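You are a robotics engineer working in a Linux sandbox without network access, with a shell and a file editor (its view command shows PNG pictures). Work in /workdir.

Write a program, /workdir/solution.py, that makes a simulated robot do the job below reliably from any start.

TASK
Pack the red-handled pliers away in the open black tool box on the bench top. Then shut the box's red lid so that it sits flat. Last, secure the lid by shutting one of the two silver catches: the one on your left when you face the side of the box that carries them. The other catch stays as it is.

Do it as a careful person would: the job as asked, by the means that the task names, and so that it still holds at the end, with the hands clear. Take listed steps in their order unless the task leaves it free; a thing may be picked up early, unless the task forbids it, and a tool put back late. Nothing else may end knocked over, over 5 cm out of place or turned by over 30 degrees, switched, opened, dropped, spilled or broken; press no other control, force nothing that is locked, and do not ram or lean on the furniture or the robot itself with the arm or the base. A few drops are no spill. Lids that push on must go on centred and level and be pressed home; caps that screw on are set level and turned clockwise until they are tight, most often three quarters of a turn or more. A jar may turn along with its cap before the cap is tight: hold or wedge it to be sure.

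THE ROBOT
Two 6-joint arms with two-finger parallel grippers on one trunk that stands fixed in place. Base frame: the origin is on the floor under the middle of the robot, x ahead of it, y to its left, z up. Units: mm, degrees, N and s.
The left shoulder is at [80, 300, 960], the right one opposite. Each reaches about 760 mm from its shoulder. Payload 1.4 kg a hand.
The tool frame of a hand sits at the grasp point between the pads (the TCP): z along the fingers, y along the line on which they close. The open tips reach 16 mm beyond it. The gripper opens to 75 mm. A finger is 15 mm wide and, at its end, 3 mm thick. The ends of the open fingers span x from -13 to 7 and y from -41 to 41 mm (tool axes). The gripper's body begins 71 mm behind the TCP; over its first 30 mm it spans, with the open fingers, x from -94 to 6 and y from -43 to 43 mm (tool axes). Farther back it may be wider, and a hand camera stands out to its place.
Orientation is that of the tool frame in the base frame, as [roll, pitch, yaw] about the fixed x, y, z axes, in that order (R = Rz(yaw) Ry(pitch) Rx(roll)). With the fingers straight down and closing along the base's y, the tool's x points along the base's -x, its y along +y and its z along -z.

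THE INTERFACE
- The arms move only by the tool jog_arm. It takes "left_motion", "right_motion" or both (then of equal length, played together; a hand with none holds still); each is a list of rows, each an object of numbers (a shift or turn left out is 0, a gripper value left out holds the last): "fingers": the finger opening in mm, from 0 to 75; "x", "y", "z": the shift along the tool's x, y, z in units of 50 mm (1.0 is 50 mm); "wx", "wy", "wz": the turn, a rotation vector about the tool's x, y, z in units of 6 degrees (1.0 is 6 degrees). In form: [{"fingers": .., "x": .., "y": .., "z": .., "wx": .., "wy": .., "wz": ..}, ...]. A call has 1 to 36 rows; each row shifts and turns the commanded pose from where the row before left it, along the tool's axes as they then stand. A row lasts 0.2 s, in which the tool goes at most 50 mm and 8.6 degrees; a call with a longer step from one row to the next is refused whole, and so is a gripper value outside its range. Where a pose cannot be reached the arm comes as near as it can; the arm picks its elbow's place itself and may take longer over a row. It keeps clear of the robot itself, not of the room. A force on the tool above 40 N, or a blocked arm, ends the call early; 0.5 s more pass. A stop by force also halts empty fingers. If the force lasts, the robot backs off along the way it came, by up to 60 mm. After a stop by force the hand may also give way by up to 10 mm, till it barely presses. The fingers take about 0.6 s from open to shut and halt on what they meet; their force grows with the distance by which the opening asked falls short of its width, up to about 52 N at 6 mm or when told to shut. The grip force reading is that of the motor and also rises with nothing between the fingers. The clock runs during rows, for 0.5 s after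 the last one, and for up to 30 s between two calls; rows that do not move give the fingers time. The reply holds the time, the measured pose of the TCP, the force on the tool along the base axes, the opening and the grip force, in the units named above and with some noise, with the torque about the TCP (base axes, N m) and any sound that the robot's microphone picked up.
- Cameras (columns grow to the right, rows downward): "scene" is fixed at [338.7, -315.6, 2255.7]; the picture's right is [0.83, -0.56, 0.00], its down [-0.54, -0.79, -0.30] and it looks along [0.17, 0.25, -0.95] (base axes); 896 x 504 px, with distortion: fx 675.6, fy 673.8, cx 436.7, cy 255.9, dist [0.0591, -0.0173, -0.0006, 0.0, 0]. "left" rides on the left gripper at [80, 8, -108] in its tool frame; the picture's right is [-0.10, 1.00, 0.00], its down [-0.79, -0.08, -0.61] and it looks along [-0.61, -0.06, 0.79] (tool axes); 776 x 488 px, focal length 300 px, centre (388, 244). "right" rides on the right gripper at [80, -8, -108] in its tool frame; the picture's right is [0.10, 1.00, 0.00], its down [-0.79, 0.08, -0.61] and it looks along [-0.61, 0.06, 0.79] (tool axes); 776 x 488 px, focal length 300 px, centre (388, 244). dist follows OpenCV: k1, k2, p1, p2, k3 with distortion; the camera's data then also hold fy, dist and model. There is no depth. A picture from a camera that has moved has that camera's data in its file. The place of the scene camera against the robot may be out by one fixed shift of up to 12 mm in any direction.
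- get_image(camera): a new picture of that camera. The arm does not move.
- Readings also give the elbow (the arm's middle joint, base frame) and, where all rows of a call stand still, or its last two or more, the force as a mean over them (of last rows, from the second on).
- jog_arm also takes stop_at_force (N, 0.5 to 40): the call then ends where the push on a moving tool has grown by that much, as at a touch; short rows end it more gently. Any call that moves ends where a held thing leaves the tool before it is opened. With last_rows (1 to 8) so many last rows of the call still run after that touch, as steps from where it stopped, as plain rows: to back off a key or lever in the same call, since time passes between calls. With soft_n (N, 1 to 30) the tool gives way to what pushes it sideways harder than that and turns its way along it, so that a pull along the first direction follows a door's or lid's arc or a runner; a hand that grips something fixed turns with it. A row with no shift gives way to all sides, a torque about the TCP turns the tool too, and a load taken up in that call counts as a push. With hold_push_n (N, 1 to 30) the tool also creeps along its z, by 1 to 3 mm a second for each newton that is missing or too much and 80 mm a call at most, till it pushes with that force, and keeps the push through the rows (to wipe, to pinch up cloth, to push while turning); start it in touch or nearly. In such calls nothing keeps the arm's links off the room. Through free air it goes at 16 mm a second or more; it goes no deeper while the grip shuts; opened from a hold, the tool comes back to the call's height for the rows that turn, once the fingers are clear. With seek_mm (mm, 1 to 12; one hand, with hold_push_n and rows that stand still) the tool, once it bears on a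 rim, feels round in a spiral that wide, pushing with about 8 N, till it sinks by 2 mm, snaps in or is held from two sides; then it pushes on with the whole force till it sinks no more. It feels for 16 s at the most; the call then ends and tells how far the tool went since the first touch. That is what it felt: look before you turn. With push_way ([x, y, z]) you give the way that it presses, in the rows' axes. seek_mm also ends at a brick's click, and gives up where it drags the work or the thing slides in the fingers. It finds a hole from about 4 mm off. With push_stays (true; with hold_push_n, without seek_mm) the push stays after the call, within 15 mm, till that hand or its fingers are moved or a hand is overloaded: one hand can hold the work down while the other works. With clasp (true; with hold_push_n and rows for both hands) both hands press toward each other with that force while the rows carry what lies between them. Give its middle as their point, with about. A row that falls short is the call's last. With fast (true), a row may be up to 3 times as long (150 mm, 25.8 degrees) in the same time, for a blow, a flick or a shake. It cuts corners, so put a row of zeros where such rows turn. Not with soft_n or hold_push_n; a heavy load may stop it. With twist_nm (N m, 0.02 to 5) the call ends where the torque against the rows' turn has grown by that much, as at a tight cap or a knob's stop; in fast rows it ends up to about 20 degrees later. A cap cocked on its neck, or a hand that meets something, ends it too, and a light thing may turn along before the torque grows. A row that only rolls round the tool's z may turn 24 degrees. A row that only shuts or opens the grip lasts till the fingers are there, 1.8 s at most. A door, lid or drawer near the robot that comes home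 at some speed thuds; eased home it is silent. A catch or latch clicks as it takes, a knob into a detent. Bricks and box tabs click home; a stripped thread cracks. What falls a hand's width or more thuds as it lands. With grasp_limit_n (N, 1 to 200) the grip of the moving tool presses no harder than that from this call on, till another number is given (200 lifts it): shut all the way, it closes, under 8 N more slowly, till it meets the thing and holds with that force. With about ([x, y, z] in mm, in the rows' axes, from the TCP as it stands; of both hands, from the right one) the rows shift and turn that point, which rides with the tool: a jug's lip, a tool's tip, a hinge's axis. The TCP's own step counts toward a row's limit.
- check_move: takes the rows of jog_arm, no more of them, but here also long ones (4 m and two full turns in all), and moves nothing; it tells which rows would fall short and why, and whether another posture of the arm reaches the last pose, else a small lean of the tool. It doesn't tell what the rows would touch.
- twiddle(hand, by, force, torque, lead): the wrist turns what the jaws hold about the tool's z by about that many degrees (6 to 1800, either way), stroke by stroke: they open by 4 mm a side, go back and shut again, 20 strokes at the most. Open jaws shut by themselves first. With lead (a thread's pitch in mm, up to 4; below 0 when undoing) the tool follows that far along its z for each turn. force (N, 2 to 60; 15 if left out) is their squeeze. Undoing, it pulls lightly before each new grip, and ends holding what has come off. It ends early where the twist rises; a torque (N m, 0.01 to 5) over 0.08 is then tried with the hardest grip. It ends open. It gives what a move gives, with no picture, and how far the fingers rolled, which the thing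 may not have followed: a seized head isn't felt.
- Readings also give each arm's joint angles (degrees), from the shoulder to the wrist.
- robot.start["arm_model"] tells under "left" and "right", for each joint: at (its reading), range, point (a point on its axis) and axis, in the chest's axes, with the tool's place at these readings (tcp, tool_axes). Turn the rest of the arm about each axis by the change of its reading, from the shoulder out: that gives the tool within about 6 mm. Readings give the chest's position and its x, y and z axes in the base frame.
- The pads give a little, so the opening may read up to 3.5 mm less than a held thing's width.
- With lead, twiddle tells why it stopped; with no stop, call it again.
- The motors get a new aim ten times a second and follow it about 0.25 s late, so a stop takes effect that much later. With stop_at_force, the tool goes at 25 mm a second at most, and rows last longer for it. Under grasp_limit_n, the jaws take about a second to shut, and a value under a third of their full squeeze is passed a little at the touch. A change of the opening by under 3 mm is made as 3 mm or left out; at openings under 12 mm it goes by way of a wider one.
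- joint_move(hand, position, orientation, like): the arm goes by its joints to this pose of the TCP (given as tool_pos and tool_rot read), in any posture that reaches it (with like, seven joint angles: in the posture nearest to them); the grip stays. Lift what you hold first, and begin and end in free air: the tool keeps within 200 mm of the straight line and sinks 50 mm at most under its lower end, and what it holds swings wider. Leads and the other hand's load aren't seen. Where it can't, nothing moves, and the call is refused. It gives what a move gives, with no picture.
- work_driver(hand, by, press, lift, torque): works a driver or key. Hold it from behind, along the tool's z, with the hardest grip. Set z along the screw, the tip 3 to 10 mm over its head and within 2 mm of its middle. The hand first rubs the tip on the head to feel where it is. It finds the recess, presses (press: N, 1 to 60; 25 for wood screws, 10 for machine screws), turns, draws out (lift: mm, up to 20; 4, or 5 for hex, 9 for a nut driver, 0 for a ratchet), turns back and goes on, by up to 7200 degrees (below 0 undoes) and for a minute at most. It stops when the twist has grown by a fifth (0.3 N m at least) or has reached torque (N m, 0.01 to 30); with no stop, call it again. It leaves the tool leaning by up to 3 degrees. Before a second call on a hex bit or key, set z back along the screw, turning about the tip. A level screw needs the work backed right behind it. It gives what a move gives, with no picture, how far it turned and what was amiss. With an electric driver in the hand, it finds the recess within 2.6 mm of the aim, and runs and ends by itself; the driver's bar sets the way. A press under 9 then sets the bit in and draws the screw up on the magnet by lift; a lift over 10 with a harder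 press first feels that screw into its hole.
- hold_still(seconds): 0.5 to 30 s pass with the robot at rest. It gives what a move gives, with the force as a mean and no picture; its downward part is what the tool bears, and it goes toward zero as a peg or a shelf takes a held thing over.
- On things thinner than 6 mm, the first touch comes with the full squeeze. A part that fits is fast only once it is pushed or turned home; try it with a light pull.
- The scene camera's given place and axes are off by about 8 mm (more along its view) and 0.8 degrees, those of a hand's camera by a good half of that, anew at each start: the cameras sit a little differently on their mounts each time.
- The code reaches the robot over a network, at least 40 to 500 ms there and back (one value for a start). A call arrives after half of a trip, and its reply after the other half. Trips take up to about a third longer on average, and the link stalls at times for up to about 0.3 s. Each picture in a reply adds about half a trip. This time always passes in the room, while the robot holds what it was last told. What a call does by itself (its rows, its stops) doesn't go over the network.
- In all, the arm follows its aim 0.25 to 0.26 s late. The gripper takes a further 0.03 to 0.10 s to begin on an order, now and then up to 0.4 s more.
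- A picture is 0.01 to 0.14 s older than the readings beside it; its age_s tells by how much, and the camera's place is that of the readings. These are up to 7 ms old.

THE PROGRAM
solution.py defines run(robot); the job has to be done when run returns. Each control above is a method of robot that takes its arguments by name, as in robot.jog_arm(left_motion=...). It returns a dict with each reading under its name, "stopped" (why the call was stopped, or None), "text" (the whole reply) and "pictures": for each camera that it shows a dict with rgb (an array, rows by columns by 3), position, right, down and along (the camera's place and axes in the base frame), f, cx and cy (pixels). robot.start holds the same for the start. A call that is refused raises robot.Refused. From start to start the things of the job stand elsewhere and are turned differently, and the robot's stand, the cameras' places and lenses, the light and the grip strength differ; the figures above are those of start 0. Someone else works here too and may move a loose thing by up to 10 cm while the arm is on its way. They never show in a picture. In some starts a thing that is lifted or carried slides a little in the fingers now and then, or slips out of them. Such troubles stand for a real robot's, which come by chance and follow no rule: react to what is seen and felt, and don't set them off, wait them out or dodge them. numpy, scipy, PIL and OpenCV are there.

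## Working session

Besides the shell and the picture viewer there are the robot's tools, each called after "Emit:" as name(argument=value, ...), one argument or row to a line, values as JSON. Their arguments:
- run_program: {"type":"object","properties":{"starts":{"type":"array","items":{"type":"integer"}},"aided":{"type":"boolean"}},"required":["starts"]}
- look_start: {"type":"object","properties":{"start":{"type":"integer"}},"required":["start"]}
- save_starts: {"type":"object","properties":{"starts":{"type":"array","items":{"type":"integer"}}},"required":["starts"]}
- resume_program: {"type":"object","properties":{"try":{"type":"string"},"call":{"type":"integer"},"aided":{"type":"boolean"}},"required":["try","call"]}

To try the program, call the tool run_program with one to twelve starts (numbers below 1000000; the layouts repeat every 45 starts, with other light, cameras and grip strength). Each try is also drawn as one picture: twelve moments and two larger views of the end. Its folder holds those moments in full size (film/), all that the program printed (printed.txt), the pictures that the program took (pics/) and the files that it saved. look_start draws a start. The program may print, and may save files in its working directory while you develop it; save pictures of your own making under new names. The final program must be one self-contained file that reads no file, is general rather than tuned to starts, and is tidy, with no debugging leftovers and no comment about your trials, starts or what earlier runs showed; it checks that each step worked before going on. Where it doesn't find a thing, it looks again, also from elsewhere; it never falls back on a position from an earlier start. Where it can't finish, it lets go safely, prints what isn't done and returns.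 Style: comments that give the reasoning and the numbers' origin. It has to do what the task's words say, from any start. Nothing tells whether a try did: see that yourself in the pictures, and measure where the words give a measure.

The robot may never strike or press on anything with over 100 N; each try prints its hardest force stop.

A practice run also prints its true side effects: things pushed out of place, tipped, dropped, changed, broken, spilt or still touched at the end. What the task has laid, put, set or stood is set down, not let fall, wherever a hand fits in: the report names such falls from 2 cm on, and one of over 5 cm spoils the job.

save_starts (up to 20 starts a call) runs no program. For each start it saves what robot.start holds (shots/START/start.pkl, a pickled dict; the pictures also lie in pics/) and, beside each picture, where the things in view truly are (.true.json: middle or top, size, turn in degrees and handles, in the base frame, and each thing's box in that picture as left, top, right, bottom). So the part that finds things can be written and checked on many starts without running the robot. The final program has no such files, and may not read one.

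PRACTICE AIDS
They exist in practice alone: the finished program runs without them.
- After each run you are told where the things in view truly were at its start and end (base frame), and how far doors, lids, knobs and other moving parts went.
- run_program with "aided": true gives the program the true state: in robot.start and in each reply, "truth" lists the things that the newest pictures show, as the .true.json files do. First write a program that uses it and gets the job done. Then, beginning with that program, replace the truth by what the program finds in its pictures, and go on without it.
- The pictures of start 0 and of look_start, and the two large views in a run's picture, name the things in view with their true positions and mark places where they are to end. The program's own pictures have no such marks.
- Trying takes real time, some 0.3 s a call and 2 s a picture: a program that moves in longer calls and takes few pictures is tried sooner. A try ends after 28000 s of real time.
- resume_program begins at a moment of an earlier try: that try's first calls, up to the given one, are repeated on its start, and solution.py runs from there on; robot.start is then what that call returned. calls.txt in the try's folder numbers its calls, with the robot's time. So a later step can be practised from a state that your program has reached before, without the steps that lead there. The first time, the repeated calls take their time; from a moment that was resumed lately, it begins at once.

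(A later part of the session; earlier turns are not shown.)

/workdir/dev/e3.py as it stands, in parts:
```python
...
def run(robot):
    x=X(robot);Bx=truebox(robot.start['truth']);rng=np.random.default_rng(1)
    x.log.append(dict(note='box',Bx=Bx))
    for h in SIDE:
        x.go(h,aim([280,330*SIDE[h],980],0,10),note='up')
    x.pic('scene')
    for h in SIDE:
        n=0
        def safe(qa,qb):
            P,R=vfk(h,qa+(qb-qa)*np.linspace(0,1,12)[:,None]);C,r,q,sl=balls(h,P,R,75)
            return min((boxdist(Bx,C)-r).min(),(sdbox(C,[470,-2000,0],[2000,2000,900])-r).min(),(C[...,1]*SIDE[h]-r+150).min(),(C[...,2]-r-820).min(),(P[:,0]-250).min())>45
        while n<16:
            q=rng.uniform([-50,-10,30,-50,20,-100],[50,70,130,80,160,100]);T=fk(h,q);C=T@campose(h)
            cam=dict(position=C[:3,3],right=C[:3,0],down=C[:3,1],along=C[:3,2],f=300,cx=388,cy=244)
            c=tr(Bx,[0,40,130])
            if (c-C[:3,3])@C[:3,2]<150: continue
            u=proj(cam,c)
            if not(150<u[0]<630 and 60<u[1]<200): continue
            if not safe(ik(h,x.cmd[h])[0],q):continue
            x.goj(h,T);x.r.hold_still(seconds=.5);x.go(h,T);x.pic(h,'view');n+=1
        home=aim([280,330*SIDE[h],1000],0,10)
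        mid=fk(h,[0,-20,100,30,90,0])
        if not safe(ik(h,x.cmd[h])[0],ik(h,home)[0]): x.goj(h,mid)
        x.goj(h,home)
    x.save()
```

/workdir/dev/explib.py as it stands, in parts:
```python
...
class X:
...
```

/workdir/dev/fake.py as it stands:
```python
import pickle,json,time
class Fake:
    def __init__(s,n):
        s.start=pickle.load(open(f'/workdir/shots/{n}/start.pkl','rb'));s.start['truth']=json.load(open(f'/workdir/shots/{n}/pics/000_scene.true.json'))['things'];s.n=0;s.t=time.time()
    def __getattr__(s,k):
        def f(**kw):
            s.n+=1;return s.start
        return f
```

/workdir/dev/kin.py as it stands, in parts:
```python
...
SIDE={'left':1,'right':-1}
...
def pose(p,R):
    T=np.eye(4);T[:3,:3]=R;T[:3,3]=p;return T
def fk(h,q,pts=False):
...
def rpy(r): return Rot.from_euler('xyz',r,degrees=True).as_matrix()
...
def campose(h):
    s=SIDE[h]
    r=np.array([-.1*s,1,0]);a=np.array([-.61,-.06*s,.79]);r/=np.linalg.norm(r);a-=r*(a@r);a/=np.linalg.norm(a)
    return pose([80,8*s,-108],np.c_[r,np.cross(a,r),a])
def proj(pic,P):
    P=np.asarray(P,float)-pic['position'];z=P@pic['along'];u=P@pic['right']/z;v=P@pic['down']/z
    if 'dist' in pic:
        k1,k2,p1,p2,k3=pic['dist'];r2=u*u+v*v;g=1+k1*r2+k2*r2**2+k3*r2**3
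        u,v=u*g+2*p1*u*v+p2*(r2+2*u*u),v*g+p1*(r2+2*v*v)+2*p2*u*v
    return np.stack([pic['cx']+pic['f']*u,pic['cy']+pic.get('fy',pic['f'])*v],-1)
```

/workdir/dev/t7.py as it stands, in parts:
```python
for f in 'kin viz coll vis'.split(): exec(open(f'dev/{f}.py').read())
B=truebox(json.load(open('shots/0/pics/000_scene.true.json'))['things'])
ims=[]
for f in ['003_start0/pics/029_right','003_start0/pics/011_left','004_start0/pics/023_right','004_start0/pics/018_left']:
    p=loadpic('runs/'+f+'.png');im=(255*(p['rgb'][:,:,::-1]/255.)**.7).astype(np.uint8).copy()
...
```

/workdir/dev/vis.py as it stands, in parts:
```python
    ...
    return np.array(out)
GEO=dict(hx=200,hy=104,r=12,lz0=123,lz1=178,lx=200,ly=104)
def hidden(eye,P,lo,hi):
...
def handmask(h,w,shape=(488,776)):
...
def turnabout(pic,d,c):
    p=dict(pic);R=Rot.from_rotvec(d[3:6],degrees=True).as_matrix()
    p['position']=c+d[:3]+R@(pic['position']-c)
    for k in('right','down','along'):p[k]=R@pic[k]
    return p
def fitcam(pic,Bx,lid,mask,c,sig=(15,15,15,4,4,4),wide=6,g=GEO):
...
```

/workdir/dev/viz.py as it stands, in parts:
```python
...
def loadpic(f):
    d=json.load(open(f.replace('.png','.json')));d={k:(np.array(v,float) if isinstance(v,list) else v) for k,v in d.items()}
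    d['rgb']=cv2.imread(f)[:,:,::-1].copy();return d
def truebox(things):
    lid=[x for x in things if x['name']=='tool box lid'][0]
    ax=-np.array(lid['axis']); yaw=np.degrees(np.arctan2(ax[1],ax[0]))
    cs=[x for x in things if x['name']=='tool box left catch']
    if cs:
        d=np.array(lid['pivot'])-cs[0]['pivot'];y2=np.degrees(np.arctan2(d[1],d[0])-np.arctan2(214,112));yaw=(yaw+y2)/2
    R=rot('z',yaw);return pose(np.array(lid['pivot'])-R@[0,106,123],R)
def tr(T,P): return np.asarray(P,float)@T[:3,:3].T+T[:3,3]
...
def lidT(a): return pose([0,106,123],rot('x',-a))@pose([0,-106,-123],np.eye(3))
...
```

```bash
cd /workdir
cat > dev/dog.py <<'E'
import threading as _th,os as _os
_t=_th.Timer(1500,lambda:(print('WATCHDOG',flush=True),_os._exit(3)));_t.daemon=True;_t.start()
E
python3 - <<'E'
s=open('/workdir/dev/e3.py').read()
s=s.replace("        while n<16:\n","        for attempt in range(15000):\n            if n>=14: break\n")
s=s.replace("(C[...,2]-r-820).min(),(P[:,0]-250).min())>45","(C[...,2]-r-820).min(),(P[:,0]-200).min())>45")
open('/workdir/dev/e3.py','w').write(s)
E
cat dev/dog.py dev/kin.py dev/viz.py dev/coll.py dev/explib.py dev/e3.py > solution.py
for n in 4 11 5; do timeout 100 python3 -c "
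exec(open('solution.py').read());exec(open('dev/fake.py').read())
X.show=lambda *a:None;X.save=lambda s:None
X.pic=lambda s,c,n='':print(c[0],round(time.time()-s.r.t,1),end='; ',flush=True)
run(Fake($n));print('done')"; done
```

```text
s 0.0; l 0.0; l 0.1; l 0.1; l 0.1; l 0.1; l 0.2; l 0.2; l 0.2; l 0.2; l 0.3; l 0.4; l 0.4; l 0.4; l 0.4; r 0.5; r 0.5; r 0.5; r 0.5; r 0.5; r 0.6; r 0.6; r 0.6; r 0.6; r 0.6; r 0.6; r 0.6; r 0.6; r 0.7; done
s 0.0; l 0.0; l 0.1; l 0.1; l 0.1; l 0.1; l 0.2; l 0.2; l 0.2; l 0.2; l 0.4; l 0.4; l 0.4; l 0.5; l 0.5; r 0.5; r 0.5; r 0.5; r 0.5; r 0.5; r 0.5; r 0.6; r 0.6; r 0.6; r 0.6; r 0.6; r 0.7; r 0.7; r 0.7; done
s 0.0; l 0.0; l 0.1; l 0.1; l 0.1; l 0.1; l 0.1; l 0.2; l 0.2; l 0.3; l 0.3; l 0.3; l 0.3; l 0.4; l 0.4; r 0.4; r 0.5; r 0.5; r 0.5; r 0.5; r 0.5; r 0.5; r 0.5; r 0.5; r 0.6; r 0.6; r 0.6; r 0.6; r 0.6; done
```

Emit:
run_program(
  starts=[4,11,5],
  aided=true,
)

```text
start 4: the program ran to its end; ended at 146 s after 117 calls; force stops 0; side effects: none; picture: runs/006_start4/film.png
truly, at the start (base frame, mm): pliers middle [736.0, -249.0, 868.0], turned 96.0 degrees; tool box top [660.0, -19.0, 863.0], turned 0.0 degrees; tool box lid middle [660.0, 156.0, 1078.0], turned to 105.0 degrees (shut 0.0, open 105.0); tool box left catch middle [548.0, -162.0, 939.0], turned to 90.0 degrees (shut 0.0, open 90.0); rubber mallet middle [600.0, 300.0, 889.0], turned -80.0 degrees; vice screw bar middle [415.0, 650.0, 906.0], turned to -0.0 degrees (shut 0.0, open 200.0); vice jaw middle [490.0, 650.0, 930.0], slid to -0.0 (shut 0.0, open 80.0); tool box middle [660.0, -19.0, 921.0], turned 0.0 degrees; tool box right catch middle [772.0, -162.0, 939.0], turned to 90.0 degrees (shut 0.0, open 90.0); oily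 hose clamp middle [630.0, -626.0, 866.0], turned 0.0 degrees; steel angle bracket middle [810.0, 301.0, 885.0], turned -70.0 degrees
truly, at the end (base frame, mm): pliers middle [736.0, -249.0, 868.0], turned 96.0 degrees; tool box top [660.0, -19.0, 863.0], turned 0.0 degrees; tool box lid middle [660.0, 156.0, 1078.0], turned to 105.0 degrees (shut 0.0, open 105.0); tool box left catch middle [548.0, -162.0, 939.0], turned to 90.0 degrees (shut 0.0, open 90.0); vice screw bar middle [415.0, 650.0, 906.0], turned to -0.0 degrees (shut 0.0, open 200.0); rubber mallet middle [600.0, 300.0, 889.0], turned -80.0 degrees; vice jaw middle [490.0, 650.0, 930.0], slid to -0.0 (shut 0.0, open 80.0)
truly, parts that move: tool box lid turns from 0 (shut) to 105 (open) degrees: 105 at the start, 105 to 105 on the way, 105 at the end; tool box left catch turns from 0 (shut) to 90 (open) degrees: 90 at the start, 90 to 90 on the way, 90 at the end; vice screw bar turns from 0 (shut) to 200 (open) degrees: -0 at the start, -0 to -0 on the way, -0 at the end; vice jaw slides from 0 (shut) to 80 (open) mm: -0 at the start, -0 to -0 on the way, -0 at the end; tool box right catch turns from 0 (shut) to 90 (open) degrees: 90 at the start, 90 to 90 on the way, 90 at the end
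 0.3 -0.8  0.8 -0.5 -0.5 -0.1] F [-2.2, 2.7, -0.3] w 75.0 0.1  
 t=105.2 right cmd [ 359.5  -82.8 1167.5] d [ 1.6  0.7 -4.4] dq [-0.2  0.1  1.  -0.8 -0.5 -0.4] F [0.9, -0.9, -2.1] w 75.0 0.2  
 t=107.0 right cmd [ 359.5  -82.8 1167.5] d [ 1.6  1.  -4.3] dq [-0.1  0.1  1.  -0.8 -0.2 -0.1] F [1.2, 0.1, -1.5] w 75.0 0.0  
 t=109.1 right cmd [ 452.1 -202.1 1094.1] d [ 3.8  0.4 -2.2] dq [ 0.3  1.  -0.8  0.4  0.6  0.3] F [4.3, 0.3, 3.5] w 75.0 0.1  
 t=110.9 right cmd [ 452.1 -202.1 1094.1] d [ 3.6  0.5 -2.5] dq [ 0.3  1.  -0.7  0.3  0.5  0.3] F [3.8, -0.8, 1.3] w 75.0 0.0  
 t=112.8 right cmd [ 533.  -207.5 1109.8] d [-1.6 -0.5  2.5] dq [-0.1 -0.4  0.2  0.  -0.1  0.6] F [-7.5, -1.5, -6.6] w 75.0 0.0  
 t=114.6 right cmd [ 533.  -207.5 1109.8] d [-1.5 -0.4  2.9] dq [-0.1 -0.4  0.1  0.  -0.2  0.6] F [-4.7, -1.6, -3.5] w 75.0 0.1  
 t=116.8 right cmd [ 410.2 -386.1 1030.2] d [ 1.4 -1.3 -2.8] dq [ 0.2  0.8 -0.6  0.4  0.5  0.3] F [2.1, -2.2, 2.0] w 75.0 0.1  
 t=118.6 right cmd [ 410.2 -386.1 1030.2] d [ 1.3 -1.3 -2.9] dq [ 0.1  0.8 -0.6  0.3  0.5  0.3] F [2.6, -3.3, 0.4] w 75.0 0.1  
 t=121.3 right cmd [ 524.7 -175.4 1158.8] d [ 1.   0.1 -8.6] dq [-0.1  0.7 -0.2  1.2 -0.   0.2] F [-0.6, -2.3, -2.7] w 75.0 0.1  
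 t=123.1 right cmd [ 524.7 -175.4 1158.8] d [ 0.9  0.3 -8.4] dq [-0.1  0.7 -0.2  1.2 -0.1  0.3] F [0.6, -0.2, -2.3] w 75.0 0.1  
 t=124.9 right cmd [ 518.7 -348.7 1194.2] d [-1.9  1.1  4.6] dq [ 0.1 -0.6  0.1 -0.4  0.   0.5] F [0.8, 0.9, 2.0] w 75.0 0.0  
 t=126.8 right cmd [ 518.7 -348.7 1194.2] d [-1.9  0.9  4.6] dq [-0.  -0.6  0.1 -0.4  0.1  0.5] F [-0.9, -0.1, 1.8] w 75.0 0.0  
 t=129.6 right cmd [ 529.6 -158.3 1060.7] d [-1.1 -1.8  2.4] dq [-0.3 -0.7  0.7 -0.4 -0.3 -0.3] F [-6.1, -1.5, -3.6] w 75.0 0.0  
 t=131.4 right cmd [ 529.6 -158.3 1060.7] d [-1.2 -1.5  2.5] dq [-0.2 -0.7  0.7 -0.4 -0.3 -0.3] F [-4.2, -0.8, -3.1] w 75.0 0.1  
 t=134.6 right cmd [ 534.6   -1.6 1119.7] d [-0.1 -0.6  5. ] dq [-0.1  0.1 -1.   0.5 -0.4 -0.2] F [4.8, 1.4, 4.6] w 75.0 0.0  
 t=136.4 right cmd [ 534.6   -1.6 1119.7] d [-0.1 -0.6  4.7] dq [-0.1  0.1 -1.   0.5 -0.4 -0.3] F [0.4, -0.8, 0.3] w 75.0 0.0  
 t=140.4 right cmd [ 615.  -268.5 1027.1] d [ 2.1  0.8 -7.7] dq [ 0.3  1.  -0.6  1.   0.6 -0.1] F [5.3, -1.4, 1.0] w 75.0 0.1  
 t=142.2 right cmd [ 615.  -268.5 1027.1] d [ 2.1  0.6 -7.7] dq [ 0.3  1.  -0.6  1.   0.6 -0.1] F [4.8, -1.2, 0.2] w 75.0 0.1  
 t=146.1 right cmd [ 280. -330. 1000.] d [3.8 0.3 0.8] dq [-0.1  0.6 -0.7 -0.1 -0.5 -0.5] F [3.4, -2.1, 2.4] w 75.0 0.1

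start 11: the program ran to its end; ended at 155 s after 117 calls; force stops 0; side effects: none; picture: runs/006_start11/film.png
truly, at the start (base frame, mm): pliers middle [594.0, -200.0, 868.0], turned -58.0 degrees; tool box top [685.0, 46.0, 863.0], turned 0.0 degrees; tool box lid middle [685.0, 221.0, 1078.0], turned to 105.0 degrees (shut 0.0, open 105.0); tool box left catch middle [573.0, -97.0, 939.0], turned to 90.0 degrees (shut 0.0, open 90.0); rubber mallet middle [650.0, 500.0, 889.0], turned -80.0 degrees; oily hose clamp middle [680.0, -426.0, 866.0], turned 0.0 degrees; tool box middle [685.0, 46.0, 921.0], turned 0.0 degrees; oily hose clamp middle [680.0, -556.0, 866.0], turned 0.0 degrees; greasy bearing middle [600.0, -700.0, 866.0], turned 0.0 degrees
truly, at the end (base frame, mm): pliers middle [594.0, -200.0, 868.0], turned -58.0 degrees; tool box top [685.0, 46.0, 863.0], turned 0.0 degrees; tool box lid middle [685.0, 221.0, 1078.0], turned to 105.0 degrees (shut 0.0, open 105.0); tool box left catch middle [573.0, -97.0, 939.0], turned to 90.0 degrees (shut 0.0, open 90.0); rubber mallet middle [650.0, 500.0, 889.0], turned -80.0 degrees; oily hose clamp middle [680.0, -426.0, 866.0], turned 0.0 degrees
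truly, parts that move: tool box lid turns from 0 (shut) to 105 (open) degrees: 105 at the start, 105 to 105 on the way, 105 at the end; tool box left catch turns from 0 (shut) to 90 (open) degrees: 90 at the start, 90 to 90 on the way, 90 at the end; tool box right catch turns from 0 (shut) to 90 (open) degrees: 90 at the start, 90 to 90 on the way, 90 at the end
1.2 -7.9] dq [-0.5  0.4  0.5  0.1 -0.7  0.2] F [0.1, -0.6, -0.6] w 74.9 0.2  
 t=105.7 right cmd [ 518.7 -348.7 1194.2] d [-0.1  1.2  4.6] dq [ 0.3 -0.6 -0.6  1.4  0.7 -0.4] F [1.3, 0.4, 2.8] w 74.9 0.0  
 t=107.8 right cmd [ 518.7 -348.7 1194.2] d [-0.   0.9  4.6] dq [ 0.3 -0.6 -0.6  1.4  0.8 -0.4] F [0.0, 1.4, 1.1] w 74.9 0.0  
 t=113.3 right cmd [ 534.6   -1.6 1119.7] d [-0.7 -0.6  4.1] dq [-0.2 -0.8  0.9 -0.9 -0.5 -0.3] F [-6.4, -3.0, -5.1] w 74.9 0.0  
 t=115.4 right cmd [ 534.6   -1.6 1119.7] d [-0.8 -0.6  4. ] dq [-0.2 -0.8  0.9 -0.8 -0.6 -0.3] F [-4.2, -2.3, -3.7] w 74.9 0.1  
 t=117.9 right cmd [ 549.1   59.  1094.9] d [ 2.8  0.7 -7.2] dq [-0.2  0.9 -0.5  0.6 -0.4 -0.4] F [0.3, 0.2, 1.0] w 74.9 0.0  
 t=119.9 right cmd [ 549.1   59.  1094.9] d [ 1.7  1.1 -6.8] dq [-0.1  0.8 -0.3  0.3 -0.4 -0.4] F [4.1, 1.6, -0.1] w 74.9 0.0  
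 t=124.5 right cmd [ 406.   -91.2 1198.9] d [ 1.4  2.3 -4.9] dq [ 0.   0.4  0.5 -0.4 -0.3  0.3] F [3.1, 1.5, 2.0] w 74.9 0.1  
 t=126.6 right cmd [ 406.   -91.2 1198.9] d [ 1.4  2.3 -4.9] dq [-0.1  0.4  0.5 -0.4 -0.3  0.3] F [1.9, 0.2, 0.4] w 74.9 0.2  
 t=128.9 right cmd [ 573.6 -170.1 1120.9] d [-3.4 -2.   5.6] dq [-0.1 -0.9 -0.2  0.8  0.2  0.3] F [0.3, -1.3, 0.6] w 74.9 0.0  
 t=131.0 right cmd [ 573.6 -170.1 1120.9] d [-3.4 -2.4  5.4] dq [-0.2 -0.9 -0.2  0.8  0.2  0.3] F [0.5, 0.3, 2.5] w 74.9 0.0  
 t=134.1 right cmd [ 491.8 -423.  1022.7] d [1.2 1.4 0.1] dq [ 0.4 -0.2 -0.1 -0.3  0.8  0.6] F [-5.5, 6.2, -2.3] w 74.9 0.1  
 t=136.2 right cmd [ 491.8 -423.  1022.7] d [1.1 1.1 0.2] dq [ 0.3 -0.2 -0.1 -0.3  0.8  0.6] F [-3.3, 4.6, -1.8] w 74.9 0.0  
 t=139.6 right cmd [ 433.2  -99.8 1094.2] d [ 1.9  3.  -2.7] dq [-0.   0.9 -0.5  0.2 -0.5 -0.4] F [3.5, 2.7, 1.6] w 74.9 0.1  
 t=141.7 right cmd [ 433.2  -99.8 1094.2] d [ 1.7  3.2 -2.7] dq [ 0.1  0.9 -0.5  0.2 -0.3 -0.3] F [2.4, 1.1, 2.2] w 74.9 0.0  
 t=145.2 right cmd [ 433.3 -165.5 1119.9] d [-1.6 -0.4 -0.3] dq [ 0.1 -0.4  0.6 -0.2  0.3 -0.3] F [0.6, 0.2, -0.1] w 74.9 0.0  
 t=147.3 right cmd [ 433.3 -165.5 1119.9] d [-1.5 -0.6 -0.3] dq [ 0.1 -0.4  0.6 -0.2  0.3 -0.2] F [-2.1, 0.6, -1.6] w 74.9 0.0  
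 t=149.0 right cmd [ 532.6 -111.1 1072.6] d [-1.6 -1.4  4.7] dq [-0.3 -0.6 -0.2  0.5 -0.5  0.4] F [4.3, 2.5, 5.1] w 74.9 0.1  
 t=151.1 right cmd [ 532.6 -111.1 1072.6] d [-1.4 -1.9  3.3] dq [-0.3 -0.6  0.1  0.3 -0.3  0.4] F [-0.1, -0.2, 0.3] w 74.9 0.1  
 t=154.5 right cmd [ 280. -330. 1000.] d [ 2.6 -0.1 -0.5] dq [ 0.3 -0.1  0.2 -0.8  0.5  0.4] F [5.1, -0.3, 2.4] w 74.9 0.0

start 5: the program ran to its end; ended at 169 s after 118 calls; force stops 0; side effects: none; picture: runs/006_start5/film.png
truly, at the start (base frame, mm): pliers middle [605.0, -219.0, 868.0], turned 60.0 degrees; tool box top [676.0, 58.0, 863.0], turned -18.0 degrees; tool box lid middle [731.0, 225.0, 1078.0], turned to 105.0 degrees (shut 0.0, open 105.0); tool box left catch middle [525.0, -43.0, 939.0], turned to 90.0 degrees (shut 0.0, open 90.0); oily hose clamp middle [630.0, -376.0, 866.0], turned 0.0 degrees; oily hose clamp middle [630.0, -506.0, 866.0], turned 0.0 degrees; rubber mallet middle [600.0, 550.0, 889.0], turned -80.0 degrees; greasy bearing middle [550.0, -650.0, 866.0], turned 0.0 degrees; tool box right catch middle [737.0, -113.0, 939.0], turned to 90.0 degrees (shut 0.0, open 90.0); greasy bearing middle [550.0, -710.0, 866.0], turned 0.0 degrees; tool box middle [676.0, 58.0, 921.0], turned -18.0 degrees
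truly, at the end (base frame, mm): pliers middle [605.0, -219.0, 868.0], turned 60.0 degrees; tool box top [676.0, 58.0, 863.0], turned -18.0 degrees; tool box lid middle [731.0, 225.0, 1078.0], turned to 105.0 degrees (shut 0.0, open 105.0); tool box left catch middle [525.0, -43.0, 939.0], turned to 90.0 degrees (shut 0.0, open 90.0); rubber mallet middle [600.0, 550.0, 889.0], turned -80.0 degrees; oily hose clamp middle [630.0, -376.0, 866.0], turned 0.0 degrees; oily hose clamp middle [630.0, -506.0, 866.0], turned 0.0 degrees; greasy bearing middle [550.0, -650.0, 866.0], turned 0.0 degrees
truly, parts that move: tool box lid turns from 0 (shut) to 105 (open) degrees: 105 at the start, 105 to 105 on the way, 105 at the end; tool box left catch turns from 0 (shut) to 90 (open) degrees: 90 at the start, 90 to 90 on the way, 90 at the end; tool box right catch turns from 0 (shut) to 90 (open) degrees: 90 at the start, 90 to 90 on the way, 90 at the end; spray bottle trigger turns from 0 (shut) to 20 (open) degrees: -0 at the start, -0 to -0 on the way, -0 at the end
 -2.5] dq [-0.   0.7 -0.5  0.4 -0.1 -0.1] F [4.0, 0.0, 2.5] w 75.0 0.0  
 t=120.5 right cmd [ 686.1 -129.5 1081.7] d [-2.5  0.9  4.7] dq [ 0.1 -0.6 -0.   0.5  0.2  0.2] F [-2.3, 0.2, 1.2] w 75.0 0.0  
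 t=122.5 right cmd [ 686.1 -129.5 1081.7] d [-2.5  0.9  4.7] dq [ 0.1 -0.6 -0.   0.5  0.2  0.2] F [-3.7, -0.6, -0.5] w 75.0 0.0  
 t=124.9 right cmd [ 509.   -33.2 1112.9] d [ 3.5  2.4 -2.4] dq [ 0.3  0.2  0.5 -1.4  0.4 -0.2] F [5.8, 1.2, 3.1] w 75.0 0.1  
 t=126.9 right cmd [ 509.   -33.2 1112.9] d [ 1.2  1.7 -4.5] dq [ 0.3  0.3  0.4 -0.6  0.4 -0.1] F [-1.7, -1.4, -1.8] w 75.0 0.0  
 t=129.3 right cmd [ 548.1  -52.1 1092.9] d [ 1.5  0.9 -4.4] dq [-0.1  0.7 -0.7  0.9 -0.2  0.3] F [3.8, 2.7, 0.4] w 75.0 0.0  
 t=131.3 right cmd [ 548.1  -52.1 1092.9] d [ 1.4  0.7 -5.5] dq [-0.   0.7 -0.5  0.7 -0.1  0.3] F [4.0, 1.0, 1.3] w 75.0 0.2  
 t=135.1 right cmd [ 413.8 -311.9 1388.4] d [ 2.6 -0.5 -2.3] dq [ 0.1  0.2  0.4 -0.3  0.4  0.2] F [-1.6, 2.2, -7.6] w 75.0 0.1  
 t=137.1 right cmd [ 413.8 -311.9 1388.4] d [ 1.6 -0.8 -1.5] dq [ 0.1  0.1  0.2 -0.2  0.4  0.2] F [-0.2, 1.1, -3.0] w 75.0 0.1  
 t=141.5 right cmd [ 383.6 -108.1 1117.9] d [ 2.1 -4.7  4.3] dq [-0.8 -0.  -1.1  1.5 -0.2 -1.1] F [0.8, -1.6, 2.4] w 75.0 0.1  
 t=143.6 right cmd [ 383.6 -108.1 1117.9] d [ 1.8 -4.2  3.8] dq [-0.7 -0.  -0.9  1.3 -0.2 -1. ] F [0.1, -0.3, 1.7] w 75.0 0.0  
 t=145.5 right cmd [ 413.7  -74.  1023.6] d [ 3.1 -0.4  4.8] dq [-0.1 -0.4 -0.8  1.1  0.6 -0.1] F [0.4, -0.7, 2.6] w 75.0 0.1  
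 t=147.6 right cmd [ 413.7  -74.  1023.6] d [ 3.1 -0.3  4.6] dq [-0.1 -0.4 -0.8  1.2  0.6 -0.1] F [0.5, -0.2, 2.2] w 75.0 0.2  
 t=150.3 right cmd [ 492.3  -57.4 1088.9] d [ 0.1 -1.   1.8] dq [-0.1 -0.6  0.7 -0.8 -0.1  0.4] F [1.2, 0.0, 0.3] w 75.0 0.1  
 t=152.3 right cmd [ 492.3  -57.4 1088.9] d [ 0.1 -0.9  1.7] dq [-0.1 -0.5  0.7 -0.8 -0.1  0.4] F [-1.6, -1.0, -0.3] w 75.0 0.1  
 t=155.3 right cmd [ 445.1 -354.2 1058.7] d [ 2.9  1.3 -0.8] dq [ 0.6  0.4 -0.2 -0.5  0.8  1.1] F [4.5, -2.7, 1.2] w 75.0 0.1  
 t=157.3 right cmd [ 445.1 -354.2 1058.7] d [ 2.9  1.2 -1. ] dq [ 0.5  0.4 -0.1 -0.5  0.8  1.1] F [3.3, -1.4, 0.1] w 75.0 0.0  
 t=162.3 right cmd [ 445.4  -61.  1155.8] d [0.4 0.4 2.7] dq [-0.2  0.2 -1.   0.4 -0.6  0.2] F [-5.1, -7.0, -7.9] w 75.0 0.1  
 t=164.3 right cmd [ 445.4  -61.  1155.8] d [0.3 0.4 2.9] dq [-0.2  0.1 -1.   0.4 -0.6  0.3] F [-2.9, -3.7, -4.4] w 75.0 0.2  
 t=168.7 right cmd [ 280. -330. 1000.] d [0.  1.8 1.1] dq [ 0.7  0.1 -0.3  0.4  0.5  0.4] F [5.1, 0.4, 3.4] w 75.0 0.0
```

```bash
cd /workdir; sed -i "s/^        print(f\"{note} t=/        dbg(f\"{note} t=/" dev/explib.py; cat >> dev/dog.py <<'E'
def dbg(*a):
    with open('dbg.txt','a') as f: print(*a,file=f)
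E
cat > dev/t8.py <<'E'
for f in 'kin viz coll vis'.split(): exec(open(f'dev/{f}.py').read())
V=[]
for s in [4,11,5]:
    l=pickle.load(open(f'runs/006_start{s}/log.pkl','rb'));Bx=l[0]['Bx']
    for e in l:
        if e.get('note')=='view':
            h=e['cam'];p=e['pic'];st=e['state']
            T=pose(st[h+'_tool_pos'],rpy(st[h+'_tool_rot']));m=handmask(h,75)
            d,info=fitcam(p,Bx,105,m,T[:3,3])
            V.append(dict(s=s,h=h,T=T,q=np.delete(st[h+'_joint angles'],2),d=d,info=info,pic=p,Bx=Bx,m=m))
pickle.dump(V,open('dev/V.pkl','wb'))
# geometry refinement
G=[v for v in V if v['info']['good']>.7 and v['info']['n']>100][::2]
def cost(g):
    c=0
    for v in G:
        p=turnabout(v['pic'],v['d'],v['T'][:3,3]);d,i=fitcam(p,v['Bx'],105,v['m'],v['T'][:3,3],wide=0,g=g);c+=np.minimum(i['off']**2,2).mean()
    return c/len(G)
print(len(G),cost(GEO))
for k,vals in dict(lz1=[174,176,180,182],r=[8,16,20],lz0=[122,124.5],lx=[198,202],ly=[102,106]).items():
    print(k,[(x,round(cost({**GEO,k:x}),3)) for x in vals])
E
time timeout 550 python3 dev/t8.py
```

```text
34 0.5126313675425954
lz1 [(174, np.float64(0.556)), (176, np.float64(0.527)), (180, np.float64(0.517)), (182, np.float64(0.557))]
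r [(8, np.float64(0.539)), (16, np.float64(0.511)), (20, np.float64(0.576))]
lz0 [(122, np.float64(0.528)), (124.5, np.float64(0.505))]
lx [(198, np.float64(0.506)), (202, np.float64(0.534))]
ly [(102, np.float64(0.478)), (106, np.float64(0.574))]
real	0m36.009s
user	0m35.475s
sys	0m0.677s
```

```bash
cd /workdir; cat > dev/t9.py <<'E'
for f in 'kin viz coll vis'.split(): exec(open(f'dev/{f}.py').read())
from scipy.optimize import least_squares
V=pickle.load(open('dev/V.pkl','rb'))
def grav(h,q):
    # rough gravity torque (N m) per joint
    def U(q):
        T,sh,el,j4,w,B=fk(h,q,True)
        return 9.81e-3*(1.4*(sh[2]+el[2])/2+1.0*(el[2]+j4[2])/2+.45*(w+B@[-40,0,-20])[2]+.4*w[2]+.55*tr(T,[-40,0,-95])[2])
    return np.array([-(U(q+e)-U(q-e))/np.radians(.2) for e in np.eye(6)*.1])
for s in [4,11,5]:
  for h in SIDE:
    W=[v for v in V if v['s']==s and v['h']==h and v['info']['good']>.6 and v['info']['n']>80]
    for v in W: v['g']=grav(h,v['q'])
    D=np.array([v['d'] for v in W])
    print(s,h,len(W),'raw rms',np.sqrt((D**2).mean(0)),'max',np.abs(D).max(0))
    def pred(x,v,mode):
        dq=x[:6]+(x[12:18]*v['g']+x[18:24]*np.tanh(v['g']/.15) if mode else 0)
        T=fk(h,v['q']+dq)@pose(x[6:9],Rot.from_rotvec(x[9:12],degrees=True).as_matrix())
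        T0=fk(h,v['q']);return np.r_[T[:3,3]-T0[:3,3],Rot.from_matrix(T[:3,:3]@T0[:3,:3].T).as_rotvec(degrees=True)]
    for mode in(0,1):
        def res(x):
            return np.r_[np.concatenate([(pred(x,v,mode)-v['d'])/np.hypot(v['info']['sd'],[1,1,1,.2,.2,.2]) for v in W]),x/np.r_[[3]*6,3,3,3,.4,.4,.4,[.1]*3,[1]*3,[.5]*6]]
        x=least_squares(res,np.zeros(24),loss='soft_l1').x
        E=np.array([pred(x,v,mode)-v['d'] for v in W])
        print('   dq',x[:6],'mount',x[6:12],'flex',np.round(x[12:18],2).tolist() if mode else '','lash',x[18:] if mode else '','rms',np.sqrt((E**2).mean(0)))
E
time timeout 550 python3 dev/t9.py
```

```text
4 left 13 raw rms [6.1 4.9 7.  2.2 1.  1.2] max [10.4  8.3 12.2  3.5  1.6  2.4]
   dq [ 0.9  0.4 -0.9  1.6  2.6 -1. ] mount [ 1.4  1.5  6.3 -0.2 -0.2 -0. ] flex  lash  rms [2.4 2.9 2.6 0.3 0.3 0.5]
   dq [ 0.9  0.6 -0.9  1.6  2.5 -1. ] mount [ 1.7  1.4  6.2 -0.1 -0.2 -0. ] flex [-0.0, -0.04, -0.01, -0.21, 0.19, 0.02] lash [-0.   0.  -0.   0.2  0.1  0. ] rms [2.4 2.9 2.4 0.3 0.3 0.5]
4 right 14 raw rms [2.9 6.6 4.2 1.  1.3 0.7] max [ 5.8 11.8  7.1  2.8  2.1  1.5]
   dq [ 0.3 -0.1 -0.   0.6  0.8  0.9] mount [-0.1  1.5  6.8 -0.5  0.1 -0. ] flex  lash  rms [2.4 2.9 2.4 1.  0.3 0.4]
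   dq [ 0.3 -0.6 -0.  -0.4  1.   1. ] mount [-0.1  1.6  6.8 -0.5  0.1 -0. ] flex [0.0, 0.05, -0.01, 1.02, -0.29, 0.0] lash [ 0. -0. -0. -0. -0.  0.] rms [2.3 2.9 2.4 0.9 0.2 0.4]
11 left 14 raw rms [6.6 3.7 6.  1.5 1.8 1. ] max [13.6  7.7 13.4  2.1  2.5  1.5]
   dq [-0.3  1.5 -2.1  2.8 -1.3 -0.1] mount [-2.   0.2  5.1  0.2 -0.2 -0. ] flex  lash  rms [2.9 2.8 3.6 0.5 0.2 0.4]
   dq [-0.3  1.6 -1.9  2.1 -1.3 -0. ] mount [-1.6  0.3  5.6  0.2 -0.1 -0. ] flex [-0.0, -0.05, -0.0, 0.55, 0.34, 0.08] lash [-0.   0.  -0.   0.   0.1  0.1] rms [2.9 2.8 3.8 0.5 0.2 0.3]
11 right 14 raw rms [9.3 4.9 7.4 1.4 3.  0.8] max [16.2  8.2 10.7  2.7  3.7  1.4]
   dq [ 0.5 -0.6  0.9 -2.3  1.  -1.8] mount [ 2.7  4.5 -8.2 -0.1 -0.4 -0.1] flex  lash  rms [5.  2.1 3.4 0.3 0.2 0.3]
   dq [ 0.4 -1.3  0.8 -2.1  1.  -1.8] mount [ 2.7  5.5 -7.8 -0.2 -0.3 -0.1] flex [-0.0, 0.09, 0.0, -0.02, -0.21, 0.09] lash [-0.  -0.   0.  -0.  -0.   0.2] rms [4.7 2.5 3.3 0.3 0.2 0.3]
5 left 13 raw rms [10.8  6.3 11.   2.7  1.   0.9] max [21.5 18.3 29.6  3.7  2.   1.9]
   dq [ 1.4  0.1 -0.5  0.7  3.4 -1. ] mount [ 1.3 -0.7 -6.   0.2  0.4  0. ] flex  lash  rms [5.1 5.5 8.3 0.9 0.6 0.6]
   dq [ 1.4 -0.4 -0.4  1.   3.3 -1. ] mount [ 1.2 -0.3 -5.9  0.2  0.4  0. ] flex [0.0, 0.07, 0.02, -0.33, -0.47, -0.08] lash [-0.  -0.  -0.   0.  -0.1 -0.1] rms [4.9 5.3 8.2 0.8 0.6 0.6]
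5 right 12 raw rms [7.4 6.2 9.3 1.  0.5 1. ] max [18.   9.6 18.3  2.   1.1  1.8]
   dq [-0.  -0.4  0.6 -0.3  0.4  1. ] mount [-6.   5.3 -6.9 -0.1 -0.8 -0. ] flex  lash  rms [3.1 2.8 4.2 0.5 0.4 0.3]
   dq [-0.  -1.   0.4 -0.4  0.4  1. ] mount [-6.   5.3 -6.6 -0.2 -0.7 -0. ] flex [-0.0, 0.06, 0.02, 0.18, 0.12, 0.07] lash [-0.  -0.   0.  -0.   0.2  0.1] rms [3.  3.  3.6 0.4 0.4 0.3]
real	0m8.490s
user	0m8.443s
sys	0m0.113s
```

```bash
cd /workdir; sed -i 's/GEO=dict(hx=200,hy=104,r=12,lz0=123,lz1=178,lx=200,ly=104)/GEO=dict(hx=200,hy=104,r=14,lz0=124,lz1=177.5,lx=199.5,ly=103)/' dev/vis.py; cat > dev/t10.py <<'E'
for f in 'kin viz coll vis'.split(): exec(open(f'dev/{f}.py').read())
from scipy.optimize import least_squares
V=pickle.load(open('dev/V.pkl','rb'))
for s in [4,11,5]:
  for h in SIDE:
    W=[v for v in V if v['s']==s and v['h']==h and v['info']['good']>.6 and v['info']['n']>80]
    for v in W:
        p=turnabout(v['pic'],v['d'],v['T'][:3,3]);d,i=fitcam(p,v['Bx'],105,v['m'],v['T'][:3,3],wide=0);v['i']=i
        p=v['pic'];v['C']=np.linalg.inv(v['T'])@pose(p['position'],np.c_[p['right'],p['down'],p['along']])
    p=W[0]['pic'];print(s,h,{k:p[k] for k in p if k in('f','fy','cx','cy','dist')},np.mean([v['C'][:3,3] for v in W],0),np.std([v['C'][:3,3] for v in W],0),np.round([v['pic']['age_s'] for v in W][:3],2))
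    for mode in(0,1):
        def res(x,each=False):
            out=[]
            for v in W:
                i=v['i'];C=v['T']@np.linalg.inv(fk(h,v['q']))@fk(h,v['q']+x[:6])@pose(x[6:9],Rot.from_rotvec(x[9:12],degrees=True).as_matrix())@v['C']
                p=dict(v['pic'],position=C[:3,3],right=C[:3,0],down=C[:3,1],along=C[:3,2])
                if mode:
                    p['fy']=p.get('fy',p['f'])*(1+x[12]/100);p['f']=p['f']*(1+x[12]/100);p['dist']=np.array(p.get('dist',np.zeros(5)))+[x[13]/100,0,0,0,0];p['cx']=p['cx']+x[14];p['cy']=p['cy']+x[15]
                r=((proj(p,i['P'])-i['u'])*i['nn']).sum(1)-i['off'];out.append(r[i['ok']])
            return out if each else np.r_[np.concatenate(out)/2,x/np.r_[[3]*6,4,4,6,.4,.4,.4,2,2,3,3]]
        x=least_squares(res,np.zeros(16),loss='soft_l1').x
        print('   dq',x[:6],'mount',x[6:12],'lens',x[12:],'px',np.array([np.sqrt((r**2).mean()) for r in res(x,1)]))
E
time timeout 550 python3 dev/t10.py; python3 - <<'E'
import cv2,numpy as np
rows=[]
for s in range(0,8):
    r=[]
    for h in ['left','right']:
        i=cv2.imread(f'/workdir/shots/{s}/pics/000_{h}.png');r+=[i[180:260,280:340],i[180:260,450:510]]
    rows.append(np.hstack(r))
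im=np.vstack([np.hstack(rows[k:k+2]) for k in range(0,8,2)]);cv2.imwrite('/workdir/pics/a.png',cv2.resize(im,None,fx=3,fy=3,interpolation=cv2.INTER_CUBIC))
E
```

```text
4 left {'f': 300.3, 'cx': 388.0, 'cy': 244.0} [  80.2    8.  -108. ] [0.4 0.6 0.2] [0. 0. 0.]
   dq [ 0.7  0.4 -1.4  2.   2.3 -1.2] mount [ 1.5  2.5 10.4 -0.  -0.1  0. ] lens [0. 0. 0. 0.] px [1.3 2.4 1.1 1.5 2.1 1.5 1.8 1.3 1.  1.1 1.3 3.2 2. ]
   dq [ 0.7  0.2 -1.1  1.9  2.3 -1.1] mount [-0.7  0.9 14.7 -0.2 -0.2  0. ] lens [-2.   0.5 -0.5 -0.7] px [1.1 2.1 0.9 1.3 1.8 1.5 1.6 1.4 0.9 1.3 1.1 3.2 1.8]
4 right {'f': 300.3, 'cx': 388.0, 'cy': 244.0} [  79.7   -7.8 -106.3] [0.5 0.4 0.2] [0. 0. 0.]
   dq [-0.1 -0.4  0.1  0.9  0.4  0.9] mount [ 1.5  2.  10.6 -0.6 -0.1  0. ] lens [0. 0. 0. 0.] px [1.  2.2 0.8 1.1 0.7 1.3 1.1 0.9 0.5 2.5 2.4 1.7 6.5 1.4]
   dq [-0.1 -0.4  0.2  0.8  0.4  0.9] mount [ 3.7 -0.1  8.4 -0.4  0.3  0. ] lens [ 0.9  0.3 -2.1 -2.3] px [1.  2.3 0.7 1.  0.6 1.3 1.3 0.9 0.6 2.5 2.1 1.6 6.4 1.3]
11 left {'f': 300.3, 'cx': 388.0, 'cy': 244.0} [  80.2    7.5 -108. ] [0.4 0.5 0.2] [0.1 0.  0. ]
   dq [-0.5  0.9 -1.   2.4 -1.2  0. ] mount [-3.8 -0.3  9.2  0.2 -0.3  0. ] lens [0. 0. 0. 0.] px [1.8 1.8 1.7 1.3 1.  1.8 1.8 1.6 2.6 1.9 1.3 1.9 3.5 1.3]
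   dq [-0.5  1.  -1.2  2.4 -1.2  0. ] mount [-2.1  0.4 10.8  0.   0.4 -0. ] lens [-0.1  0.4  1.  -4.7] px [1.7 1.5 1.5 1.1 0.7 1.6 1.9 1.7 2.6 1.9 1.5 1.8 3.3 1.1]
11 right {'f': 300.3, 'cx': 388.0, 'cy': 244.0} [  80.    -6.8 -107.9] [1.  0.5 0.2] [0. 0. 0.]
   dq [ 0.6 -0.3 -0.1 -1.4  1.  -1.9] mount [ 2.7  4.9 -8.8  0.  -0.4 -0.1] lens [0. 0. 0. 0.] px [1.8 1.3 1.3 0.8 0.9 1.9 2.6 1.9 1.  2.1 1.3 2.4 1.  1.1]
   dq [ 0.7 -0.3  0.1 -1.6  1.  -2.3] mount [ 5.7  6.2 -9.3 -0.5  0.7 -0.1] lens [ 0.9  1.3  3.8 -5.3] px [1.7 1.4 1.1 0.9 0.9 1.9 2.3 1.3 1.  2.2 1.3 2.5 1.  1.2]
5 left {'f': 300.3, 'cx': 388.0, 'cy': 244.0} [  80.3    7.7 -108.1] [0.4 0.7 0.3] [0.  0.1 0.1]
   dq [ 1.3  0.4 -1.1  0.9  3.3 -1. ] mount [ 3.  -1.7 -5.5  0.2  0.3  0. ] lens [0. 0. 0. 0.] px [7.9 1.1 1.2 1.4 2.1 2.2 0.9 2.1 2.1 1.4 1.7 3.3 1.4]
   dq [ 1.3  0.4 -0.9  0.8  3.3 -1. ] mount [ 2.5 -1.1 -2.1  0.2  0.7  0. ] lens [-0.8  0.1  0.2 -2.8] px [7.6 0.9 1.2 1.5 2.  2.  0.9 2.3 2.1 1.4 1.5 3.4 1.4]
5 right {'f': 300.3, 'cx': 388.0, 'cy': 244.0} [  80.3   -7.6 -105.7] [0.8 0.7 0.4] [0. 0. 0.]
   dq [-0.1  0.  -0.1 -0.1  0.1  1.1] mount [-6.6  6.3 -5.8  0.2 -0.8 -0. ] lens [0. 0. 0. 0.] px [1.5 1.  1.3 1.8 1.7 1.7 1.8 1.3 2.5 1.3 2.1 1.6]
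   dq [-0.1  0.1 -0.1 -0.1  0.2  1.1] mount [-2.3  6.7 -7.9  0.2 -0.1 -0. ] lens [ 1.   0.6  0.8 -4.5] px [1.5 0.9 1.5 1.6 1.5 1.3 1.6 1.2 3.3 1.1 2.  1.4]
real	0m10.218s
user	0m15.756s
sys	0m0.254s
```

View /workdir/pics/a.png

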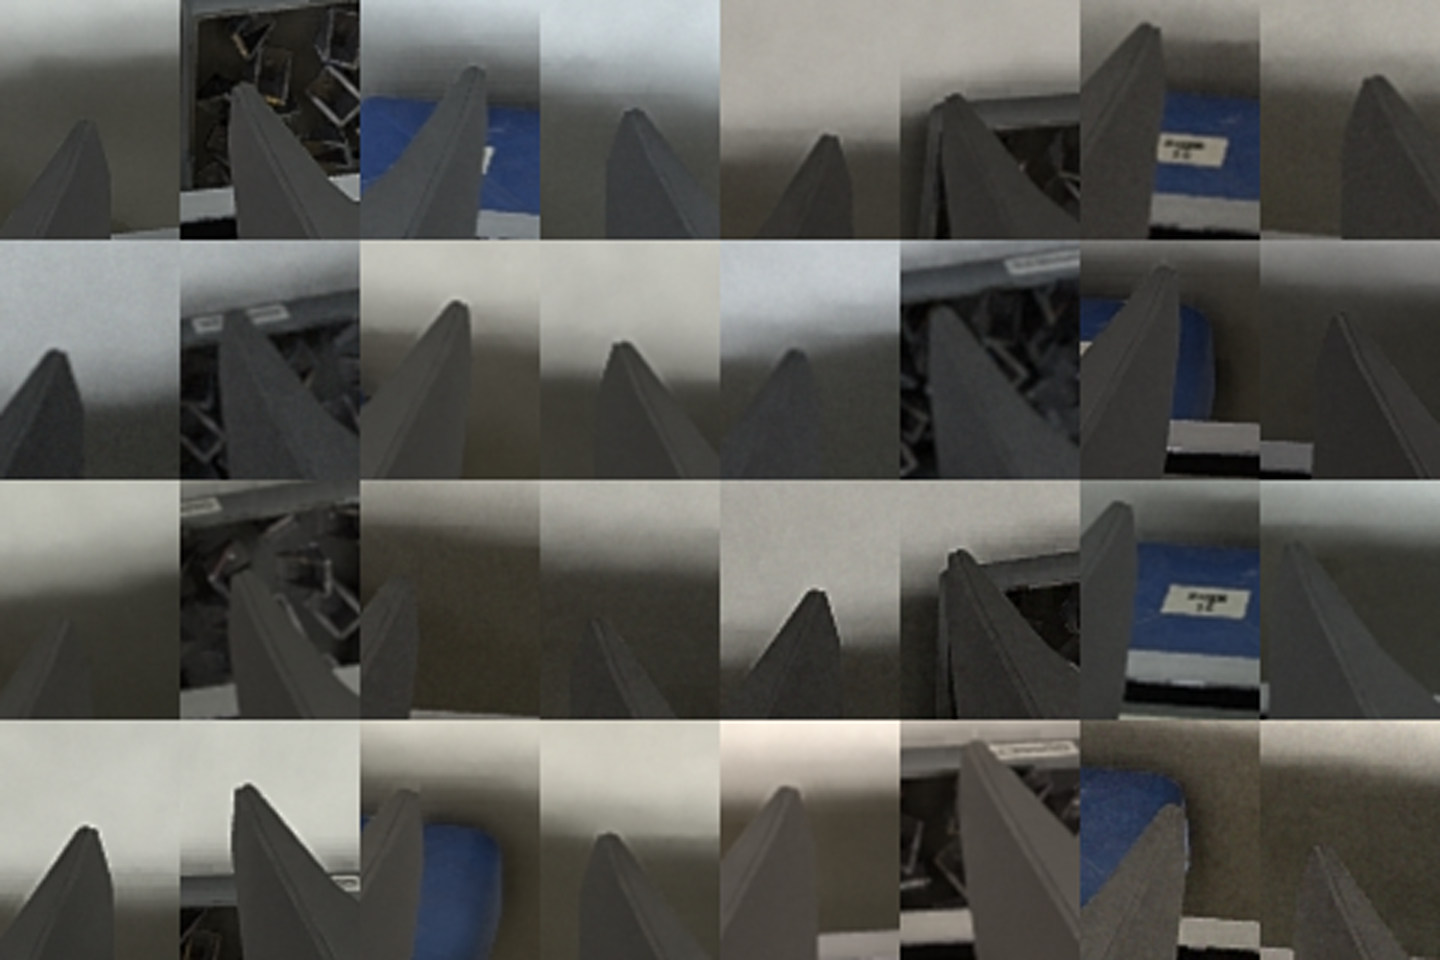

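```bash
cd /workdir
cat > dev/t11.py <<'E'
for f in 'kin viz coll vis'.split(): exec(open(f'dev/{f}.py').read())
B=truebox(json.load(open('shots/0/pics/000_scene.true.json'))['things'])
def cal(f):
    p=loadpic('runs/'+f+'.png');h=f.split('_')[-1]
    T=pose(p['position'],np.c_[p['right'],p['down'],p['along']])@np.linalg.inv(campose(h))
    d,info=fitcam(p,B,105,handmask(h,75),T[:3,3]);print(f,d,info['n'],info['good'],tr(np.linalg.inv(B),p['position']));return turnabout(p,d,T[:3,3])
def rect(p,T,f,a0,a1,b0,b1,W=780):
    sc=W/(a1-a0);a,b=np.meshgrid(a0+np.arange(W)/sc,b1-np.arange(int((b1-b0)*sc))/sc)
    px=proj(p,tr(T,np.stack(f(a,b),-1))).astype(np.float32)
    im=cv2.remap((255*(p['rgb'][:,:,::-1]/255.)**.7).astype(np.uint8),px[...,0],px[...,1],cv2.INTER_CUBIC)
    st=10 if a1-a0<200 else 20
    for x in range(a0,a1,st):
        for y in range(b0,b1,st): cv2.circle(im,(int((x-a0)*sc),int((b1-y)*sc)),1,(255,0,0),-1)
        cv2.putText(im,str(x),(int((x-a0)*sc)-8,10),0,.35,(0,0,0))
    for y in range(b0,b1,st): cv2.putText(im,str(y),(0,int((b1-y)*sc)+3),0,.35,(0,0,0))
    return im
p=cal('004_start0/pics/020_right');a=rect(p,B,lambda a,b:(0*a-132,a,b),-200,-80,60,120)
p=cal('003_start0/pics/031_right');b=rect(p,B,lambda a,b:(b,a,0*a+82),-200,-80,-140,-80)
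p=cal('004_start0/pics/018_left');c=rect(p,B@lidT(105),lambda a,b:(a,b,0*a+213),-120,120,-60,60)
p=cal('003_start0/pics/011_left');d=rect(p,B@lidT(105),lambda a,b:(0*a-70,a,b),-120,120,120,240)
cv2.imwrite('pics/a.png',np.vstack([np.hstack([a,b]),np.hstack([c,d])]))
E
python3 dev/t11.py
```

```text
004_start0/pics/020_right [ 0.6 -8.  -6.4 -1.6  1.9 -1.6] 122 0.8032786885245902 [-357.8 -172.8  140.6]
003_start0/pics/031_right [-0.8 -9.6 -5.3 -1.8  2.1 -1.3] 108 0.7685185185185185 [-264.8 -235.2  231.7]
004_start0/pics/018_left [-8.8  2.6 13.2  1.9 -3.5  0.7] 190 0.6894736842105263 [-243.8  499.   241.3]
003_start0/pics/011_left [-2.8  5.3 13.3  2.3 -3.1 -1.1] 188 0.8670212765957447 [-394.2  405.8  300. ]
```

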